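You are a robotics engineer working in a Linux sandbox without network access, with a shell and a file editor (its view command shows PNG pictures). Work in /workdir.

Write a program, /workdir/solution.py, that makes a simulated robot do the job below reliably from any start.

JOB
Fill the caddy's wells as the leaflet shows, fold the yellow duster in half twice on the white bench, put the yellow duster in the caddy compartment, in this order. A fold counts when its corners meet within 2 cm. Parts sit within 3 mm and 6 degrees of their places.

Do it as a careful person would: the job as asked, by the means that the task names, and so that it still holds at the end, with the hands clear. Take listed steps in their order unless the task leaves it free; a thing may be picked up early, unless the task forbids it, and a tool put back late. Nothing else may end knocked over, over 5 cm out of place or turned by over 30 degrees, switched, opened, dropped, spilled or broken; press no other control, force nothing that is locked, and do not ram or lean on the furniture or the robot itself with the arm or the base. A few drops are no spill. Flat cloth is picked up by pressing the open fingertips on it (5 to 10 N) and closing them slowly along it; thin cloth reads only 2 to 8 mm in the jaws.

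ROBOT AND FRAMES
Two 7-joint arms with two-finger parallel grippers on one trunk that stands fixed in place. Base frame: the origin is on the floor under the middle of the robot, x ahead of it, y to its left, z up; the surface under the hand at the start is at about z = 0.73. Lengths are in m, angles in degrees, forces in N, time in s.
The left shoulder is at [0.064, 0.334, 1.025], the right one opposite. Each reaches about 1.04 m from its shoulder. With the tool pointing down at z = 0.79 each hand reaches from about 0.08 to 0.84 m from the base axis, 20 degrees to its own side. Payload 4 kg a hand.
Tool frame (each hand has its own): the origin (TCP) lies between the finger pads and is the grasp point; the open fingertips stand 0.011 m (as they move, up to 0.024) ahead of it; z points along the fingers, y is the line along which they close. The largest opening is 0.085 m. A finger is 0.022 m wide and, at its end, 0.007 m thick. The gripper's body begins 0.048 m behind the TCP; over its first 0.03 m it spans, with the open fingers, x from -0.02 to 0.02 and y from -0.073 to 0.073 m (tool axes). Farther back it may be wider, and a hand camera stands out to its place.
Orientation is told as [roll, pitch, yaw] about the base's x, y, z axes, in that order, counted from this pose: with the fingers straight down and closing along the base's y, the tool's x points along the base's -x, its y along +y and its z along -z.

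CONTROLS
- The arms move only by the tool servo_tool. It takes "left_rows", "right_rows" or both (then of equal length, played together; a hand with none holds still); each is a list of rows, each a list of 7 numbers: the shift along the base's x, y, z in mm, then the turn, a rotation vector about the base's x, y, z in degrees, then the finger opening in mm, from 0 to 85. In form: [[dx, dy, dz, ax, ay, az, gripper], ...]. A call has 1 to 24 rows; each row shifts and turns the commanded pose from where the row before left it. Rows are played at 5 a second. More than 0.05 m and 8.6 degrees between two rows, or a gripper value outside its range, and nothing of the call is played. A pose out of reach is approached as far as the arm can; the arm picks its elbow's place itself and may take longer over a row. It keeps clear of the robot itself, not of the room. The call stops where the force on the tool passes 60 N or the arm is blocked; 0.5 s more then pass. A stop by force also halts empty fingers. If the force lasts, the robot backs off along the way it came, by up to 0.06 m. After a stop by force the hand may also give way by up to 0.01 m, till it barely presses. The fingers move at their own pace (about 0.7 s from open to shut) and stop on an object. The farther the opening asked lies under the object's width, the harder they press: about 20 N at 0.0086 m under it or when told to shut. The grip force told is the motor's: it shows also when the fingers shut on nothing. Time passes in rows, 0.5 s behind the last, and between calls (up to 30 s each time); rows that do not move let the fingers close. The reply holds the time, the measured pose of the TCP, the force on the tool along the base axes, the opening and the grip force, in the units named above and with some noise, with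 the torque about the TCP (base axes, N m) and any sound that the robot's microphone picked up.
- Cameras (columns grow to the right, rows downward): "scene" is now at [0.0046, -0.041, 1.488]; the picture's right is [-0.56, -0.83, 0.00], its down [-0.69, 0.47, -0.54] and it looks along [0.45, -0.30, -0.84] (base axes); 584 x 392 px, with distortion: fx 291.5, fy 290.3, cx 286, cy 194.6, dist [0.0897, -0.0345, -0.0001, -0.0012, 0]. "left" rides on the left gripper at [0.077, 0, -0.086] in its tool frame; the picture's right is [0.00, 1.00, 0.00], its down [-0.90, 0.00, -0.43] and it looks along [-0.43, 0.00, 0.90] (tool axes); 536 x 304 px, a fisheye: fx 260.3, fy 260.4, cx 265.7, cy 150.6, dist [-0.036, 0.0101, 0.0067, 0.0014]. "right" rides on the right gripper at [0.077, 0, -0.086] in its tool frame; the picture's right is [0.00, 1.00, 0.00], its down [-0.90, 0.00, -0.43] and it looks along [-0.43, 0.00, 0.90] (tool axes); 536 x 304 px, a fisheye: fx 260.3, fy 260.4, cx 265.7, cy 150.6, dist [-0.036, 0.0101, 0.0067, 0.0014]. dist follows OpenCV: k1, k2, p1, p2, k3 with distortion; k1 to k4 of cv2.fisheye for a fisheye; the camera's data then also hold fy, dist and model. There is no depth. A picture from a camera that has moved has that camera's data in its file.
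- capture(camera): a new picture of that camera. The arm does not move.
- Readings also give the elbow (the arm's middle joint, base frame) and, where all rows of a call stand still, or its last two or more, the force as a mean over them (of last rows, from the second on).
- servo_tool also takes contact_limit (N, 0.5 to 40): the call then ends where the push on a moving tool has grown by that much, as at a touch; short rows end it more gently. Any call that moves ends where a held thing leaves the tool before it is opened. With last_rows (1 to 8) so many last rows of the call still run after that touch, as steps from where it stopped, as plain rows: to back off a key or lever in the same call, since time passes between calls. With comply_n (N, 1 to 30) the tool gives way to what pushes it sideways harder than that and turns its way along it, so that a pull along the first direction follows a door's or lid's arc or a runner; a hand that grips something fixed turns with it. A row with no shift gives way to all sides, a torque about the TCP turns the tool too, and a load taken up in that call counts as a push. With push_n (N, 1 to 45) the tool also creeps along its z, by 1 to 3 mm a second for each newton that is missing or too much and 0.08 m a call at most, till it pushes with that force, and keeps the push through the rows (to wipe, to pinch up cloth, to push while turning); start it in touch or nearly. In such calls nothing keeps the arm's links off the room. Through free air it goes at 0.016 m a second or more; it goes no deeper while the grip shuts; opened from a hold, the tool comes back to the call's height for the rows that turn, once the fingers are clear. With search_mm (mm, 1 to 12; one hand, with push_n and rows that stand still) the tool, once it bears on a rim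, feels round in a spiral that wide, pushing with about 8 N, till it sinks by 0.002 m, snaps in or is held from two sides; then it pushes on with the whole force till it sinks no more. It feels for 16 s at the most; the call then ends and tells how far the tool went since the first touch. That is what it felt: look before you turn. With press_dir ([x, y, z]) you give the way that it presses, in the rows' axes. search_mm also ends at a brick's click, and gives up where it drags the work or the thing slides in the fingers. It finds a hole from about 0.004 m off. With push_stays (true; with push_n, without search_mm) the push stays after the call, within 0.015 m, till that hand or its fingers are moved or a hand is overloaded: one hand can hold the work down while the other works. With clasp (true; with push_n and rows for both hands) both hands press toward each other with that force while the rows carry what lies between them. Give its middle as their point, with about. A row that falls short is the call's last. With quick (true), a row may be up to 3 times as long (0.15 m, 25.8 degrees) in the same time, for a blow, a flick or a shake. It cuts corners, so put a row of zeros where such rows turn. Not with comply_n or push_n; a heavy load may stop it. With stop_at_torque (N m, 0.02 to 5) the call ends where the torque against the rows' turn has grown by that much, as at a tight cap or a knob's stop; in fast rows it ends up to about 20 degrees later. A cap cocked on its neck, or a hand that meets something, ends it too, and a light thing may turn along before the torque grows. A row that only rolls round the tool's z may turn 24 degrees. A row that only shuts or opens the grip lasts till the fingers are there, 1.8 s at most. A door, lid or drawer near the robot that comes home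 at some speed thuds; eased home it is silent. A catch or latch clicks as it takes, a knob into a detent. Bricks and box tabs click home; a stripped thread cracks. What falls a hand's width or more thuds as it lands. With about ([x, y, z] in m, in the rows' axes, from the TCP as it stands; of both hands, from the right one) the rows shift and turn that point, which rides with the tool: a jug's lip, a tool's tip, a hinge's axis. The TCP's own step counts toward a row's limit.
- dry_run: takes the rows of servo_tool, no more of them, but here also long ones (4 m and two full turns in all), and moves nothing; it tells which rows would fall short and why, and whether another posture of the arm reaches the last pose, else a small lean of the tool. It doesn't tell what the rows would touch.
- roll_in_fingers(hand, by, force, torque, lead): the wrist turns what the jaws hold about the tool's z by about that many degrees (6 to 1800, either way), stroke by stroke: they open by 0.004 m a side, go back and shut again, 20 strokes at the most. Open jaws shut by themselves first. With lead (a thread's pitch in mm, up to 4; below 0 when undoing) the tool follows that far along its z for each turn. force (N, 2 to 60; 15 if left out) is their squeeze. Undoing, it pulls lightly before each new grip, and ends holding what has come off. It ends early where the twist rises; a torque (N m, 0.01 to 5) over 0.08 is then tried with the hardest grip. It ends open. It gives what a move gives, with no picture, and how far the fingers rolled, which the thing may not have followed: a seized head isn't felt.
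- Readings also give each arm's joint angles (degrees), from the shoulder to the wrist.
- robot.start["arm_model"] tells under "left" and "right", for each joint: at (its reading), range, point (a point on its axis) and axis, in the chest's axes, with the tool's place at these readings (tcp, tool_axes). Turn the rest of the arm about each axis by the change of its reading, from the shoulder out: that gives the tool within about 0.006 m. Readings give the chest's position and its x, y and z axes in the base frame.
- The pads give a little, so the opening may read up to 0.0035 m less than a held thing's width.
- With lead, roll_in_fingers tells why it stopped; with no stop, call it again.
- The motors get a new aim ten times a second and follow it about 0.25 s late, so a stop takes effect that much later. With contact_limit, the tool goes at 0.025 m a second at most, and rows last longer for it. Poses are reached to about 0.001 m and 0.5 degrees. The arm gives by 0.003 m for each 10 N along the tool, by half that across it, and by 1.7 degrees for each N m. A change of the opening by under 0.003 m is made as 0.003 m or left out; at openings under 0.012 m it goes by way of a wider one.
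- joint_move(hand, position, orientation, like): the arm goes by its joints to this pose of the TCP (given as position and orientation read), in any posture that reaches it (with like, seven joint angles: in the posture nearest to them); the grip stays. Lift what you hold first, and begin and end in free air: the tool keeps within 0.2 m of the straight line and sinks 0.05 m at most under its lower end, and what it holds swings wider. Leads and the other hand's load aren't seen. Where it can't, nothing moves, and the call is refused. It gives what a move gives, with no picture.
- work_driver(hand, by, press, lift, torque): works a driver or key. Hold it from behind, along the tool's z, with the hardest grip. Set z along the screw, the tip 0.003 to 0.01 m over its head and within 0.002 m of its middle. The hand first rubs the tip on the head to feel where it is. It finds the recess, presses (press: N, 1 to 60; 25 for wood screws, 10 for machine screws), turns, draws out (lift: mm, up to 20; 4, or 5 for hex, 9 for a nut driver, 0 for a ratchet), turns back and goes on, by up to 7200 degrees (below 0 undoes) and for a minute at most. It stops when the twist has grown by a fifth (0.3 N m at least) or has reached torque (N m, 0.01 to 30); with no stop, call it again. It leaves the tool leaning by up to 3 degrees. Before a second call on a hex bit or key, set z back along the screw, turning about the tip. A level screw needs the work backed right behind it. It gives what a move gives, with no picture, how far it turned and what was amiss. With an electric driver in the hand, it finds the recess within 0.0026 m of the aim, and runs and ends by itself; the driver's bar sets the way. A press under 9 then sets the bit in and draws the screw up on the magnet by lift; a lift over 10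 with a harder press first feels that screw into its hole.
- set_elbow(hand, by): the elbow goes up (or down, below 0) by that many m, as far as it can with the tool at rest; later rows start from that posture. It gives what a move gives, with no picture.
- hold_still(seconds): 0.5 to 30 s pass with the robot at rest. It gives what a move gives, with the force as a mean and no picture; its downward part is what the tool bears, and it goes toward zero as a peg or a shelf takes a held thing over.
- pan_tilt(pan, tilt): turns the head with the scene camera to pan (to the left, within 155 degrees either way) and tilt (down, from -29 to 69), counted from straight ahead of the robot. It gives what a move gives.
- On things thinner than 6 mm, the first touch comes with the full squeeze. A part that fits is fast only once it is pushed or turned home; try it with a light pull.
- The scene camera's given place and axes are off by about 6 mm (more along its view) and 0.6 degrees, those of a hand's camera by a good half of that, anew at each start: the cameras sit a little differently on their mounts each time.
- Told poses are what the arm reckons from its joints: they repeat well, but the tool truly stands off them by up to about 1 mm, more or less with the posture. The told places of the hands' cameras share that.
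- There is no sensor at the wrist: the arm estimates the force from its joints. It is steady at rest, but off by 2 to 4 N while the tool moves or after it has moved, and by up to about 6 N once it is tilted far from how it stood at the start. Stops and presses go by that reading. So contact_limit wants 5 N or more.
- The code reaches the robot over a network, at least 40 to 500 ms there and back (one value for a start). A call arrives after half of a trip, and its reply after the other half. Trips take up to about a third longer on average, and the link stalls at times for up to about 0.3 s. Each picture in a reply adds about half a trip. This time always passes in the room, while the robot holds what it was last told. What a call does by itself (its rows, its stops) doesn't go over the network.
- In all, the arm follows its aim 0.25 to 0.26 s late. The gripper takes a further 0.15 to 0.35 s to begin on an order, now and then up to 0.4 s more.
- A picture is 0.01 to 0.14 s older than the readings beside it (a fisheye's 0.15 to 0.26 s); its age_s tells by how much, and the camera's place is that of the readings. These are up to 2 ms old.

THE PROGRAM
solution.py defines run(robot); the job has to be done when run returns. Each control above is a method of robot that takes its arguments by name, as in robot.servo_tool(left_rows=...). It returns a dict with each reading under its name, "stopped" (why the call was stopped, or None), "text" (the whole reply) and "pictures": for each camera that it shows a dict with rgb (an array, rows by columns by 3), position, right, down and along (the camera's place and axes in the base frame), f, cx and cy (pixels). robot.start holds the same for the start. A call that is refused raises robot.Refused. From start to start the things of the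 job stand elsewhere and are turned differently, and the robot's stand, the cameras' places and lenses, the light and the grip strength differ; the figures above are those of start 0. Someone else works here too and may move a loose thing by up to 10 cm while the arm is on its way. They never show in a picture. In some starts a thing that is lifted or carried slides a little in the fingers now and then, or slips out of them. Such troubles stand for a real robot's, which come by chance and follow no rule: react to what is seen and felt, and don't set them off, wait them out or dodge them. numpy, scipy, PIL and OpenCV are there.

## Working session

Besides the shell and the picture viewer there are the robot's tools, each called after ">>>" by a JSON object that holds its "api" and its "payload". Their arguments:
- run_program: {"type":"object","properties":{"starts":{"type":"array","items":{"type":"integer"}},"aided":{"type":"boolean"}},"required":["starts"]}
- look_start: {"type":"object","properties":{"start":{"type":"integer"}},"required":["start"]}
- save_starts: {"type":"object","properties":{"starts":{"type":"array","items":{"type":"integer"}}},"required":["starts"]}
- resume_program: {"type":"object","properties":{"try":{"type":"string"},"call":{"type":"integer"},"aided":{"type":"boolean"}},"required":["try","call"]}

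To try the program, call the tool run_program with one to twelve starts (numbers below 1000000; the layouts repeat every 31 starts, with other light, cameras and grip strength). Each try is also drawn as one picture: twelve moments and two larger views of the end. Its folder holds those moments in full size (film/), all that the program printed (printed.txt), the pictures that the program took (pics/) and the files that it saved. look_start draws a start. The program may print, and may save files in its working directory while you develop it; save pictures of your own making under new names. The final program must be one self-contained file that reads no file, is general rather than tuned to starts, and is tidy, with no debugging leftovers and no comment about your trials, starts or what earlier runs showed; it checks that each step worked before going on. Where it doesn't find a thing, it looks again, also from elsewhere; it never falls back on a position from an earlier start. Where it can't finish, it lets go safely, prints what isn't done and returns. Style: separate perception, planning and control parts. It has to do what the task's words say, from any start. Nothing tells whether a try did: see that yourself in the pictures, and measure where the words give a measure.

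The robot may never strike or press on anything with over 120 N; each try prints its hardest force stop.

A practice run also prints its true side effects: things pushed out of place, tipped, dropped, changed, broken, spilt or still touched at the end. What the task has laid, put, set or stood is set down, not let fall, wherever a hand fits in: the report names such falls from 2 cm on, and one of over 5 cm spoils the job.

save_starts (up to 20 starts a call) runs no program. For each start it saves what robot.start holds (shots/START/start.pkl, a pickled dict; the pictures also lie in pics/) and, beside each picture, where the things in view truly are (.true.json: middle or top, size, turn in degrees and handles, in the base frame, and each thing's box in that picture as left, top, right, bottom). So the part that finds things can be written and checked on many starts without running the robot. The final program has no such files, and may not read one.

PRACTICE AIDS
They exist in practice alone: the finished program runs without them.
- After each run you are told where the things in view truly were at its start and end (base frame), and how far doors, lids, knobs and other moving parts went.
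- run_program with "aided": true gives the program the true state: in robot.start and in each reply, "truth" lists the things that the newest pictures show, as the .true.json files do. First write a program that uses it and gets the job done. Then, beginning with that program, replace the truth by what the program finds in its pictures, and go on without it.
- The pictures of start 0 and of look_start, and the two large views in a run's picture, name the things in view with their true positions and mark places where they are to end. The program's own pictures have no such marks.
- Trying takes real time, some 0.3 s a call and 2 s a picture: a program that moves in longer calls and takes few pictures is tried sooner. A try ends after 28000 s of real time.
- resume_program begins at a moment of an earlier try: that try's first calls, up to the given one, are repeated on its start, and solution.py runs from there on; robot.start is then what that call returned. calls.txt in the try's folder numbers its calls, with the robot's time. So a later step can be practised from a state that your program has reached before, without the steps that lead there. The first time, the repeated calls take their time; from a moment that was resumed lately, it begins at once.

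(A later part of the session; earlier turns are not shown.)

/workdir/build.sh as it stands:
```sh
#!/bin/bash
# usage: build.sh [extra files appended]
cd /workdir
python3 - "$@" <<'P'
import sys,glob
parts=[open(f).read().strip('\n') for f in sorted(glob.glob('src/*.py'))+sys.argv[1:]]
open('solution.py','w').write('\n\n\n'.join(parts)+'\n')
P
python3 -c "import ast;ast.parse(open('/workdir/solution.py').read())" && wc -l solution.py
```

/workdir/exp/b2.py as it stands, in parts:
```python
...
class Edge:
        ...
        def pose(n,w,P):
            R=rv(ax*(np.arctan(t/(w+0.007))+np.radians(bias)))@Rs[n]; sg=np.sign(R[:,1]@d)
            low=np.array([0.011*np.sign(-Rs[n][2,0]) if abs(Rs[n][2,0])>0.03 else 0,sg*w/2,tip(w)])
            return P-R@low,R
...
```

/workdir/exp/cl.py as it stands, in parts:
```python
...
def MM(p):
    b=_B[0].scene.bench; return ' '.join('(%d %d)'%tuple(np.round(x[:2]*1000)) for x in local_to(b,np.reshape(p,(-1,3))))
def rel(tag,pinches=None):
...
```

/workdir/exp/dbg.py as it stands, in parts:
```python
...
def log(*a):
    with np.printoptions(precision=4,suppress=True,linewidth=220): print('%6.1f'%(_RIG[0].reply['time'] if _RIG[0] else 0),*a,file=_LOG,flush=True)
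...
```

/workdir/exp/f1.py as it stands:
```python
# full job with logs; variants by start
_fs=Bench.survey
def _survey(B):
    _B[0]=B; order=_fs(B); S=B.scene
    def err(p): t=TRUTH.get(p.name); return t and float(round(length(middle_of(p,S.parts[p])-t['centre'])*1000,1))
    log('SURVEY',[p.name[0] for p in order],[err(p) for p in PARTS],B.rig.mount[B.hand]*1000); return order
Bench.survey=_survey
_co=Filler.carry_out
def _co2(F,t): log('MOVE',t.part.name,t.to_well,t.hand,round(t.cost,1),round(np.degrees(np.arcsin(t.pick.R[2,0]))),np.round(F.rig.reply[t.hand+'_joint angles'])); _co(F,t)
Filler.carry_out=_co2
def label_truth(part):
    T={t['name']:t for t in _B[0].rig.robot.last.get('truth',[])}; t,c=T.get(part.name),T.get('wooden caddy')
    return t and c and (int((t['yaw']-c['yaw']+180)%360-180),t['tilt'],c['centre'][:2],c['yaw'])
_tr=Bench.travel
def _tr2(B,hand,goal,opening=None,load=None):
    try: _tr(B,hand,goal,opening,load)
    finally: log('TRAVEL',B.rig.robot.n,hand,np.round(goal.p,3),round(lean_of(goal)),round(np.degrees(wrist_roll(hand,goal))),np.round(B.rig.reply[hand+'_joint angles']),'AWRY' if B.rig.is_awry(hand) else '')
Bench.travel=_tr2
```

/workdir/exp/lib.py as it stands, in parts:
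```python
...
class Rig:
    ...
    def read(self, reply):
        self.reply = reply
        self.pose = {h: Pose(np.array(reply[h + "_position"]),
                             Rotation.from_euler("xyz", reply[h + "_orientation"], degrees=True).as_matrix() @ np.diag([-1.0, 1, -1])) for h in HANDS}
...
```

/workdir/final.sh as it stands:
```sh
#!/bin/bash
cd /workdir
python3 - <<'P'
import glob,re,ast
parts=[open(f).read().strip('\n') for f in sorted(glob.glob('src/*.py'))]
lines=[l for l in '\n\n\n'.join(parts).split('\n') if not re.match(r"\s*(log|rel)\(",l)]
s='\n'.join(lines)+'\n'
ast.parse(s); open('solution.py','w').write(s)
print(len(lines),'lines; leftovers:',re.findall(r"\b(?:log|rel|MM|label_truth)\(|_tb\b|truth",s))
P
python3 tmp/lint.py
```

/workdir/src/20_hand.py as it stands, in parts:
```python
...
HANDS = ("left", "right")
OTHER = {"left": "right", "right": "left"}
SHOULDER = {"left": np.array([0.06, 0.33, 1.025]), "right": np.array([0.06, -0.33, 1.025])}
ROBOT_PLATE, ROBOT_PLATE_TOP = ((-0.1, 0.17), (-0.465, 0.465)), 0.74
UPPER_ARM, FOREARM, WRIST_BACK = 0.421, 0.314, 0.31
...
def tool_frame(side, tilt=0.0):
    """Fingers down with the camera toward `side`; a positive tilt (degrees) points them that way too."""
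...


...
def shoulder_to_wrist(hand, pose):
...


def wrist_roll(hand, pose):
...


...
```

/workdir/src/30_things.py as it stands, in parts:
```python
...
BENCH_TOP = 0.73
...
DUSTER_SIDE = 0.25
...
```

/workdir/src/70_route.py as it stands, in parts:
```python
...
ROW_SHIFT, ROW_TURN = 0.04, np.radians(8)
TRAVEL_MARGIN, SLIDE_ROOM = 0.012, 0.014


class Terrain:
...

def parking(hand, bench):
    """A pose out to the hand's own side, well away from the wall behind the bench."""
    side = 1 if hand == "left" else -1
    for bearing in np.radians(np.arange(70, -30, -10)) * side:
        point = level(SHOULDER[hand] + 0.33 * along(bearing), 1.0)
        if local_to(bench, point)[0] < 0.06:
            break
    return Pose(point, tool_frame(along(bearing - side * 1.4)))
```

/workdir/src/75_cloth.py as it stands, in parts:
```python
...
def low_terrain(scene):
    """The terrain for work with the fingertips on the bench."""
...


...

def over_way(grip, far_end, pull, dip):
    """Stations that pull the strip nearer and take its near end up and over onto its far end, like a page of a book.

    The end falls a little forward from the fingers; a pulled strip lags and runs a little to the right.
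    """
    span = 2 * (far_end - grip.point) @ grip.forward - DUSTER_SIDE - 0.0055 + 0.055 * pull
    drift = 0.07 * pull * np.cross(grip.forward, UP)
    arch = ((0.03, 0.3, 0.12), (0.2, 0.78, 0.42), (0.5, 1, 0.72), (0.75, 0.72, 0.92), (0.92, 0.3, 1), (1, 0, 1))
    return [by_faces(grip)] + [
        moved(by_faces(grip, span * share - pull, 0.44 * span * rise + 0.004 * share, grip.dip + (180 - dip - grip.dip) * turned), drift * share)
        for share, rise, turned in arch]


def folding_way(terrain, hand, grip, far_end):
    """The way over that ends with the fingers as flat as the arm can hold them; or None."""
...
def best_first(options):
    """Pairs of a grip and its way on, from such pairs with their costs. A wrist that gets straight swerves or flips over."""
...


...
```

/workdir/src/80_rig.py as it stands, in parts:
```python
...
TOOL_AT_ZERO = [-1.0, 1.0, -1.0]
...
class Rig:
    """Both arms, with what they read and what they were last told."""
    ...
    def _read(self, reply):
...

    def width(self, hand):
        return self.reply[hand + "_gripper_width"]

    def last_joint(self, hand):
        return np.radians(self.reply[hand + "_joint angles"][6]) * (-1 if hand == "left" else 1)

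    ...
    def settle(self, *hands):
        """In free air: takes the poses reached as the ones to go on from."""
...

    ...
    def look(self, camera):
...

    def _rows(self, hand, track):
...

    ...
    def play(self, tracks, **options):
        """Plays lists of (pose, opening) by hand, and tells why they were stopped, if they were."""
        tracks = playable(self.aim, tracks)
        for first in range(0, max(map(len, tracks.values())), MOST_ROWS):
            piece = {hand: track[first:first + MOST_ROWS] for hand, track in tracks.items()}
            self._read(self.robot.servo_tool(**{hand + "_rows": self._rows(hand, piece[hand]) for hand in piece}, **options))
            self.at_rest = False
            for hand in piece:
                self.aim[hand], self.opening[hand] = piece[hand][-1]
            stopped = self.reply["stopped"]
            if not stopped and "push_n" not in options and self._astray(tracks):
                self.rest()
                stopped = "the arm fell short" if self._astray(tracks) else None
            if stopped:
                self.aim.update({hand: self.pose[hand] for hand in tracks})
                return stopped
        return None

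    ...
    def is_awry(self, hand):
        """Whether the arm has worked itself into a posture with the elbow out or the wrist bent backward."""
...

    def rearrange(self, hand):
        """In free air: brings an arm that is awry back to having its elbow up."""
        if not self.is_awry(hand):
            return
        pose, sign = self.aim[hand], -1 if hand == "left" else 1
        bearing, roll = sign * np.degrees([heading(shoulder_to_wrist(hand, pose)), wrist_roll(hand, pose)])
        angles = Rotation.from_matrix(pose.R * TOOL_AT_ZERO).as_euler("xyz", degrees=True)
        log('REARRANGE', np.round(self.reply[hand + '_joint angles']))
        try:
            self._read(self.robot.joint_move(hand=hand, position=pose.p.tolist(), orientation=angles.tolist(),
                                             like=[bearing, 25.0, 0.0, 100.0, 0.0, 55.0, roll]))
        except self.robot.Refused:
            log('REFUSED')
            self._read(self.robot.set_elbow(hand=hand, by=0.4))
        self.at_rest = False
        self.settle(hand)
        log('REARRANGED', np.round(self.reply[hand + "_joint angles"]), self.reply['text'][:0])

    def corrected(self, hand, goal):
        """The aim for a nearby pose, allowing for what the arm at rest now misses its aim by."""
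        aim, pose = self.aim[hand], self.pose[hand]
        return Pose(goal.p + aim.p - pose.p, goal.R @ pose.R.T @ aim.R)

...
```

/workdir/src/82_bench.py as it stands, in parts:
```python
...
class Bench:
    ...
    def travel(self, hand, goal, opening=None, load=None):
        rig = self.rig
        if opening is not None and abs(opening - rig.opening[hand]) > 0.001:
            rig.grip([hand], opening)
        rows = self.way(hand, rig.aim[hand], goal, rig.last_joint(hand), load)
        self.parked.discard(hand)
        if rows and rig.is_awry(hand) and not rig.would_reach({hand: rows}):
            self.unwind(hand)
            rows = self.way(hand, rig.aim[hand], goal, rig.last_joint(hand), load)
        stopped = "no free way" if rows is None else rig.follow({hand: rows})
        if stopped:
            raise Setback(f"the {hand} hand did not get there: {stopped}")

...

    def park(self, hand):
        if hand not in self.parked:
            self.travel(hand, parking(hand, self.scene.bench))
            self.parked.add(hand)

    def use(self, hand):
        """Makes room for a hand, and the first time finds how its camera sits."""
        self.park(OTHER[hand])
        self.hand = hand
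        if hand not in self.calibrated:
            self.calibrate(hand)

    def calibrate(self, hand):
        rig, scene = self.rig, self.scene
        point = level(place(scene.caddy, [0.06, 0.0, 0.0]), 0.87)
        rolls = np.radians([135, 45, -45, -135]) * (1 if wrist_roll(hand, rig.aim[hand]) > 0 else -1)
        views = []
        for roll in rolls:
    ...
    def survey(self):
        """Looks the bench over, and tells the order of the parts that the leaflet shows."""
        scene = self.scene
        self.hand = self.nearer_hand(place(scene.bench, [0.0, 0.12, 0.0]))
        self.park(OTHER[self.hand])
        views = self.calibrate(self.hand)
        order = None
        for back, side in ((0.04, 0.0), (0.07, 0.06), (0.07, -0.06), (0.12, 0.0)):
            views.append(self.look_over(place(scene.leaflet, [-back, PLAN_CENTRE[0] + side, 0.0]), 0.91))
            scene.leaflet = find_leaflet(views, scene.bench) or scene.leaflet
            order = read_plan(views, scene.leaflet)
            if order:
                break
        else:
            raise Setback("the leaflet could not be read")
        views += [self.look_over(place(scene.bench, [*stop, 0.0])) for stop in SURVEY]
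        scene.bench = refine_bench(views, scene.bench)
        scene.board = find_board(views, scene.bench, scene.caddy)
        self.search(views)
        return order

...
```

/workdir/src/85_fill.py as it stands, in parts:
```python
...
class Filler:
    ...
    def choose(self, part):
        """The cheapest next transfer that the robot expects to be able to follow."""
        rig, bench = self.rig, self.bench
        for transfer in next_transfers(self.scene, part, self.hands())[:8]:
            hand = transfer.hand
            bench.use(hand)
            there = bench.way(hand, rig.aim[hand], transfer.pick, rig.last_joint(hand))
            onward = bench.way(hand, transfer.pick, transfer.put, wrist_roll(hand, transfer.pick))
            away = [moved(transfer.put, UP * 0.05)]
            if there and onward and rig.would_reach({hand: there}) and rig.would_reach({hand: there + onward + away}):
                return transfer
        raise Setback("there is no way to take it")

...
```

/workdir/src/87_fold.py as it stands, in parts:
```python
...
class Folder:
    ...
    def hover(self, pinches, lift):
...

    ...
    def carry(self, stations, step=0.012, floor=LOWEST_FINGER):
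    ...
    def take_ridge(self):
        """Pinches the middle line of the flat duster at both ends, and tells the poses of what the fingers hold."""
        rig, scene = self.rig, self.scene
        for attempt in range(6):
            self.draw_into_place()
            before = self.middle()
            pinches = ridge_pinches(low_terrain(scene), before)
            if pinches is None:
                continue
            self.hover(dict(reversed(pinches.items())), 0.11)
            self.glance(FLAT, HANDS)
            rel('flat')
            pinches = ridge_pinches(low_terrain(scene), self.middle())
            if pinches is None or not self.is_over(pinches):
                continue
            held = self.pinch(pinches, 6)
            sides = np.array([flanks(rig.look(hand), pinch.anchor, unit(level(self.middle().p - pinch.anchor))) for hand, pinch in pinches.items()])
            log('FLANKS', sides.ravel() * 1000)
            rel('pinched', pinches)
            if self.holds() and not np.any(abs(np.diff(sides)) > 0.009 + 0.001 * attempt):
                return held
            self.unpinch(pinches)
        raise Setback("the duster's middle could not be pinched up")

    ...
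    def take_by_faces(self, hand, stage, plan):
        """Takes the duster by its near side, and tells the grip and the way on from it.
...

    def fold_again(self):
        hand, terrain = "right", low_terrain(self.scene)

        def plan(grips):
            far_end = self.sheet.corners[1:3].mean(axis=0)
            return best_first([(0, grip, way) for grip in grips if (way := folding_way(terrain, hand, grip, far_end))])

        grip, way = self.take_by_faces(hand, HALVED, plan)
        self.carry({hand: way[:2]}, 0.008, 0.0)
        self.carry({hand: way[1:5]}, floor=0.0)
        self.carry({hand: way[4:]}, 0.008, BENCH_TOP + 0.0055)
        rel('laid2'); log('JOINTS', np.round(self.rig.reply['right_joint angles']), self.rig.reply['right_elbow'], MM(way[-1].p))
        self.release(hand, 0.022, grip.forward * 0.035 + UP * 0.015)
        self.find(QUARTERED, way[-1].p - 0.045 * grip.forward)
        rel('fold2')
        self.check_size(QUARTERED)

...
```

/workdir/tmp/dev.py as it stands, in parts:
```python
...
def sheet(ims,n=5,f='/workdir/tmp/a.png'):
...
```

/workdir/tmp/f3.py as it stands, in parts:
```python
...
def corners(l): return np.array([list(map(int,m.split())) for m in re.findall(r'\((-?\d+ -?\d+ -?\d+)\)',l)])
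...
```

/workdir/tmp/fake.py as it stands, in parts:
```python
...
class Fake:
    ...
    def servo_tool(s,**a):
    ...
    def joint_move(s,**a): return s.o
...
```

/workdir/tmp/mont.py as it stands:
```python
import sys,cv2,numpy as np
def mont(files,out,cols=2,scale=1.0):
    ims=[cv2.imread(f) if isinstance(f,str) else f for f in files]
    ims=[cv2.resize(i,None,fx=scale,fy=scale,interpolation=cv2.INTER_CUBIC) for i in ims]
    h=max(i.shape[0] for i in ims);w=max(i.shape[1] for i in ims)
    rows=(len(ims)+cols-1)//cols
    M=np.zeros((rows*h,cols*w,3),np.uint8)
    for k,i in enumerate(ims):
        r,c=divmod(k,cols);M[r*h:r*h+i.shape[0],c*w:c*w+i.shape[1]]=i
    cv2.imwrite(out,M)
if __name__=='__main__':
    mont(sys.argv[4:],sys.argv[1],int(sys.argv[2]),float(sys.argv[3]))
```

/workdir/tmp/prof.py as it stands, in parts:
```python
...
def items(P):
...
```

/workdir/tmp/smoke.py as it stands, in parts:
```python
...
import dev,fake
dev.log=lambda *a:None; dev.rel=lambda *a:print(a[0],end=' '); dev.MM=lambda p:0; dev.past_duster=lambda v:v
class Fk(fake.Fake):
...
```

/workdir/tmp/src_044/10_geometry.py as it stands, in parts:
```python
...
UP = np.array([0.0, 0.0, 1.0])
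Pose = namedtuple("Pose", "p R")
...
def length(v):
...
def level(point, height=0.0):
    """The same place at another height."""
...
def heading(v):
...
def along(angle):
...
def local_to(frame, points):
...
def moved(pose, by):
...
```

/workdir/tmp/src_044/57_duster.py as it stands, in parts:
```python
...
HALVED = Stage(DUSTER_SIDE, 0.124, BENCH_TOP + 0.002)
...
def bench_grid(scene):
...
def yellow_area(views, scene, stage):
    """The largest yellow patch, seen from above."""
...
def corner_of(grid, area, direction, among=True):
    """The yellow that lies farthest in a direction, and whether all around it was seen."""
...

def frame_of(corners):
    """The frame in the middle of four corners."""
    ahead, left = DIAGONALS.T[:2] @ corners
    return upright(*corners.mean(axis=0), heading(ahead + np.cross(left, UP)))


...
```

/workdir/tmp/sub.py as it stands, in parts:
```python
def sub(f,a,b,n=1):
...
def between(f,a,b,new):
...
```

```bash
cd /workdir; cat > tmp/e.py <<'E'
from sub import *
between('70_route.py','def parking(hand, bench):',None,'''def stand_by(hand, bench, bearing):
    """A pose near the shoulder, as nearly at this bearing from it as keeps it well away from the wall behind the bench."""
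    for angle in bearing - SIDE[hand] * np.radians(np.arange(0, 100, 10)):
        point = level(SHOULDER[hand] + 0.33 * along(angle), 1.0)
        if local_to(bench, point)[0] < 0.06:
            break
    return Pose(point, tool_frame(along(angle - SIDE[hand] * 1.4)))
''')
sub('20_hand.py','''OTHER = {"left": "right", "right": "left"}
''','''OTHER = {"left": "right", "right": "left"}
SIDE = {"left": 1, "right": -1}
''')
sub('70_route.py','TRAVEL_MARGIN, SLIDE_ROOM = 0.012, 0.014\n','TRAVEL_MARGIN, SLIDE_ROOM = 0.012, 0.014\nPARKED = np.radians(70)\n')
sub('80_rig.py','''[6]) * (-1 if hand == "left" else 1)''','''[6]) * -SIDE[hand]''')
between('80_rig.py','    def rearrange(self, hand):','    def corrected(self','''    def swing_to(self, hand, pose):
        """In free air: goes by the joints to a pose, with the elbow up. Tells whether the robot would."""
        bearing, roll = -SIDE[hand] * np.degrees([heading(shoulder_to_wrist(hand, pose)), wrist_roll(hand, pose)])
        angles = Rotation.from_matrix(pose.R * TOOL_AT_ZERO).as_euler("xyz", degrees=True)
        log('SWING', hand, np.round(self.reply[hand + '_joint angles']))
        try:
            self._act(self.robot.joint_move(hand=hand, position=pose.p.tolist(), orientation=angles.tolist(),
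                                            like=[bearing, 25.0, 0.0, 100.0, 0.0, 55.0, roll]))
        except self.robot.Refused:
            log('REFUSED', _tb.format_exc()[-200:].replace('\\n', ' | '))
            return False
        self.settle(hand)
        log('SWUNG', hand, np.round(self.reply[hand + "_joint angles"]))
        return True

    def rearrange(self, hand):
        """In free air: brings an arm that is awry back to having its elbow up."""
        if self.is_awry(hand) and not self.swing_to(hand, self.aim[hand]):
            self._act(self.robot.set_elbow(hand=hand, by=0.4))
            self.settle(hand)

''')
sub('80_rig.py','''    def width(self, hand):''','''    def _act(self, reply):
        self._read(reply)
        self.at_rest = False

    def width(self, hand):''')
sub('80_rig.py','''            self._read(self.robot.servo_tool(**{hand + "_rows": self._rows(hand, piece[hand]) for hand in piece}, **options))
            self.at_rest = False
''','''            self._act(self.robot.servo_tool(**{hand + "_rows": self._rows(hand, piece[hand]) for hand in piece}, **options))
''')
sub('82_bench.py','''        rows = self.way(hand, rig.aim[hand], goal, rig.last_joint(hand), load)
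        self.parked.discard(hand)
''','''        self.turn_to(hand, goal.p)
        rows = self.way(hand, rig.aim[hand], goal, rig.last_joint(hand), load)
''')
between('82_bench.py','    def park(self, hand):','    def use(self','''    def park(self, hand):
        """Draws the hand in and swings it out to its own side."""
        if hand not in self.parked:
            rig, bench = self.rig, self.scene.bench
            self.travel(hand, stand_by(hand, bench, heading(rig.aim[hand].p - SHOULDER[hand])))
            aside = stand_by(hand, bench, SIDE[hand] * PARKED)
            if not rig.swing_to(hand, aside):
                self.travel(hand, aside)
            self.parked.add(hand)

    def turn_to(self, hand, point):
        """Swings a parked hand round toward a point, so that its arm reaches out in a good posture."""
        if hand in self.parked:
            self.parked.remove(hand)
            self.rig.swing_to(hand, stand_by(hand, self.scene.bench, heading(point - SHOULDER[hand])))

''')
sub('82_bench.py','''        self.park(OTHER[self.hand])
        views = self.calibrate''','''        self.park(OTHER[self.hand])
        self.park(self.hand)
        views = self.calibrate''')
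sub('85_fill.py','''            bench.use(hand)
            there =''','''            bench.use(hand)
            bench.turn_to(hand, transfer.pick.p)
            there =''')
# second fold, closed loop
sub('75_cloth.py','''def over_way(grip, far_end, pull, dip):
    """Stations that pull the strip nearer and take its near end up and over onto its far end, like a page of a book.

    The end falls a little forward from the fingers; a pulled strip lags and runs a little to the right.
    """
    span = 2 * (far_end - grip.point) @ grip.forward - DUSTER_SIDE - 0.0055 + 0.055 * pull
''','''def fold_span(grip, far_end):
    """How far ahead the jaws must go to lay the strip's near end on its far end. It falls a little forward from them."""
    return 2 * (far_end - grip.point) @ grip.forward - DUSTER_SIDE - 0.0055


def over_way(grip, far_end, pull, dip):
    """Stations that pull the strip nearer and take its near end up and over onto its far end, like a page of a book.

    A pulled strip lags and runs a little to the right.
    """
    span = fold_span(grip, far_end) + 0.055 * pull
''')
sub('57_duster.py','def frame_of(corners):','''def corner_near(view, scene, guess, direction):
    """The corner of the halved duster that points in a direction; the guess if the view doesn't show it near there."""
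    grid, area = bench_grid(scene), yellow_area([view], scene, HALVED)
    near = length(grid.points - guess) < 0.05
    if np.any(near & (area == 1)):
        corner, shown = corner_of(grid, area, direction, near)
        if shown and length(corner - guess) < 0.035:
            return corner
    return guess


def frame_of(corners):''')
between('87_fold.py','    def fold_again(self):',"        rel('laid2')",'''    def far_end(self):
        return self.sheet.corners[1:3].mean(axis=0)

    def fold_again(self):
        """Turns the strip's near end over; from the top of its arch it looks where the far corner has got to."""
        hand, terrain = "right", low_terrain(self.scene)

        def plan(grips):
            return best_first([(0, grip, way) for grip in grips if (way := folding_way(terrain, hand, grip, self.far_end()))])

        grip, way = self.take_by_faces(hand, HALVED, plan)
        self.carry({hand: way[:2]}, 0.008, 0.0)
        self.carry({hand: way[1:4]}, floor=0.0)
        guess = self.sheet.corners[1] + level(way[-1].p - grip.point) - fold_span(grip, self.far_end()) * grip.forward
        corner = corner_near(self.rig.look(hand), self.scene, guess, grip.forward + np.cross(grip.forward, UP))
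        log('CORNER', MM(guess), MM(corner), (corner - guess) @ self.scene.bench.R * 1000); rel('arch')
        way[4:] = [moved(station, corner - guess) for station in way[4:]]
        self.carry({hand: way[3:5]}, floor=0.0)
        self.carry({hand: way[4:]}, 0.008, BENCH_TOP + 0.0055)
''')
sub('87_fold.py','''            self.hover(dict(reversed(pinches.items())), 0.11)
''','''            try:
                self.hover(dict(reversed(pinches.items())), 0.11)
            except Setback as setback:
                print(f"yellow duster: {setback}")
                self.bench.park_both("right")
                continue
''')
sub('82_bench.py','''        self.park(OTHER[self.hand])
        self.park(self.hand)
''','''        self.park_both(self.hand)
''')
sub('82_bench.py','''    def turn_to(self''','''    def park_both(self, last):
        self.park(OTHER[last])
        self.park(last)

    def turn_to(self''')
E
PYTHONPATH=tmp python3 tmp/e.py; ./final.sh; grep -n '"left" else\|(1, -1))' src/*.py | cut -c1-170; cat tmp/fake.py | head -50; grep -n -B3 -A12 "SETBACK\|SEATED orange" runs/048_start613/log.txt | grep -v TRAVEL | sed -n 1,60p | cut -c1-170
```

```text
2737 lines; leftovers: ['log(']
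unused top: []
unused methods: []
longest lines [150, 148, 145, 145, 145] 21
src/75_cloth.py:43:    for hand, side in zip(HANDS, (1, -1)):
"""kinematic stand-in for the robot to catch plain errors"""
import pickle,numpy as np,sys,os
from scipy.spatial.transform import Rotation as R
class Fake:
    class Refused(Exception): pass
    def __init__(s,k):
        s.start=pickle.load(open(f'/workdir/shots/{k}/start.pkl','rb')); s.o=dict(s.start); s.o['stopped']=None; s.o['text']=''
    def servo_tool(s,**a):
        o=dict(s.o)
        for h in('left','right'):
            rows=a.get(h+'_rows',[]); assert len(rows)<=24
            for r in rows:
                assert np.linalg.norm(r[:3])<=50 and np.linalg.norm(r[3:6])<=8.6 and 0<=r[6]<=85,r
                o[h+'_position']=list(np.array(o[h+'_position'])+np.array(r[:3])/1000); o[h+'_orientation']=list((R.from_rotvec(r[3:6],degrees=True)*R.from_euler('xyz',o[h+'_orientation'],degrees=True)).as_euler('xyz',degrees=True)); o[h+'_gripper_width']=r[6]/1000
                q=list(o[h+'_joint angles']); q[6]+=r[5]*(-1 if h=='left' else 1); o[h+'_joint angles']=q
        o['time']+=0.5+0.2*max(len(a.get(h+'_rows',[])) for h in('left','right')); s.o=o; return o
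    def joint_move(s,**a): return s.o
    def hold_still(s,seconds): s.o=dict(s.o); s.o['time']+=seconds; return s.o
    def capture(s,camera): return {'pictures':s.start['pictures'],'text':''}
    def dry_run(s,**a): return {'text':''}
if __name__=='__main__':
    os.makedirs('/tmp/fk_start%s'%sys.argv[1],exist_ok=True); os.chdir('/tmp/fk_start%s'%sys.argv[1]); sys.path.insert(0,'/workdir'); import solution; solution.run(Fake(int(sys.argv[1]))); print(open('log.txt').read())
17-  74.3 TAKE green wax pot 0.61 [ 0.7168 -0.4984  0.1704]
18-  83.3 STOP 57 servo_tool stopped in row 5 (left hand): the held thing left the tool; the commanded pose is now the measured one
19:  85.5 SETBACK the left hand did not get there: stopped in row 5 (left hand): the held thing left the tool; the commanded pose is now the measured one
23- 100.5 MOVE green wax pot True left 0.3 -6 [  26.   38.   49.   76.  -28.   78. -118.]
25- 109.3 TAKE green wax pot 0.6 [0.2987 0.3967 0.3023]
27- 123.8 SIGHT 0.64 [-0.1471 -0.265  -0.0355] -0.0 0.5 0.0399
28- 126.2 STOP 87 servo_tool stopped in row 12 (left hand): the force on the tool changed by as much as was asked; the commanded pose now l
29- 129.6 DOWN [ 0.1096 -0.1885 -0.0509] [0.8 0.1 1.4]
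30- 137.3 SEATED green wax pot 0.65 0.2 0.52
--
54- 242.3 STOP 154 servo_tool stopped in row 11 (left hand): the force on the tool changed by as much as was asked; the commanded pose now l
55- 245.3 DOWN [ 0.4968 -0.5492 -3.1689] [1.  0.5 0.1]
56- 247.8 FELT {} [ 0.4127 -0.7002 -2.7718] [-0.5  0.1  7.4]
57: 255.8 SEATED orange polish bottle 0.42 8.6 0.81
58: 255.8 SETBACK it does not sit in its well
62: 271.6 SEATED orange polish bottle 0.14 1.3 0.71
63- 271.6 MOVE orange polish bottle True left 0.7 -5 [29. 39. -4. 88.  3. 53.  6.]
65- 280.0 TAKE orange polish bottle 0.53 [ 1.1995  0.6045 -0.1349]
67- 296.8 SIGHT 0.38 [-0.2788  1.142   0.2918] 0.2 0.4 0.03
68- 299.1 STOP 187 servo_tool stopped in row 12 (left hand): the force on the tool changed by as much as was asked; the commanded pose now l
69- 302.3 DOWN [-0.1079  0.1507 -2.104 ] [ 1.4 -0.5  2.4]
70: 309.8 SEATED orange polish bottle 0.68 0.7 0.84
72- 316.4 LABEL orange polish bottle -34 (-31, 0, [0.407, 0.102], -139.0)
73- 316.4 TWIST left 0.0 34 0
75- 322.9 TAKE orange polish bottle 0.53 [0.2173 0.1578 0.1425]
76- 333.2 TWISTED [2.5 1.3 0.7]
78- 343.9 LABEL orange polish bottle -2 (3, 0, [0.407, 0.102], -139.0)
79- 343.9 MOVE blue polish bottle True left 0.0 0 [ 15.  42. -36.  96.  30.  52.  97.]
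81- 352.2 TAKE blue polish bottle 0.73 [0.767  0.0079 0.2493]
--
209- 889.1 SIZE [-9.  8.  5. -5.]
211- 892.5 SEATED green wax pot 0.68 0.3 0.39
212: 892.5 SEATED orange polish bottle 0.53 -0.8 0.26
213- 892.5 SEATED blue polish bottle 0.59 -1.8 0.81
214- 892.5 SEATED white swab tube 0.8 -1.2 0.86
215- 892.5 SEATED red buffing brush 0.8 1.4 0.61
217- 898.8 END cpu 36
```

```bash
cd /workdir; ./build.sh exp/dbg.py exp/cl.py exp/f1.py; python3 tmp/smoke.py 0 14 2>&1 | tail -5
```

```text
2867 solution.py
    ~~~~~~~~~~~^^^^^^^^^^^^^^^^^^
  File "/workdir/src/87_fold.py", line 62, in set_on
    log('PRESS', [(round(lifts[hand] * 1000, 1), round(tilt_of(pinch)), rig.force(hand)[2]) for hand, pinch in pinches.items()])
                                                                        ^^^^^^^^^
AttributeError: 'Rig' object has no attribute 'force'
```

```bash
cd /workdir; cat >> tmp/dev.py <<'E'
Rig.force=lambda s,h:np.zeros(3)
import traceback as _tb
E
sed -i 's/dev.past_duster=lambda v:v/dev.past_duster=lambda v:v; dev.corner_near=lambda v,s,g,d:g+0.003/' tmp/smoke.py
python3 - <<'E'
s=open('/workdir/tmp/fake.py').read()
s=s.replace("    def joint_move(s,**a): return s.o\n","""    def joint_move(s,hand,position,orientation,like):
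        s.o=dict(s.o); s.o[hand+'_position']=position; s.o[hand+'_orientation']=orientation; s.o[hand+'_joint angles']=like; return s.o
""")
open('/workdir/tmp/fake.py','w').write(s)
E
python3 tmp/smoke.py 0 14 2>&1 | tail -5
```

```text
dragged flat pinched fold1 swung dragged low clamped arch laid2 fold2 twisted low clamped hang3 laid end 0 197
dragged flat pinched fold1 swung dragged low clamped arch laid2 fold2 twisted low clamped hang3 laid end 14 192
```

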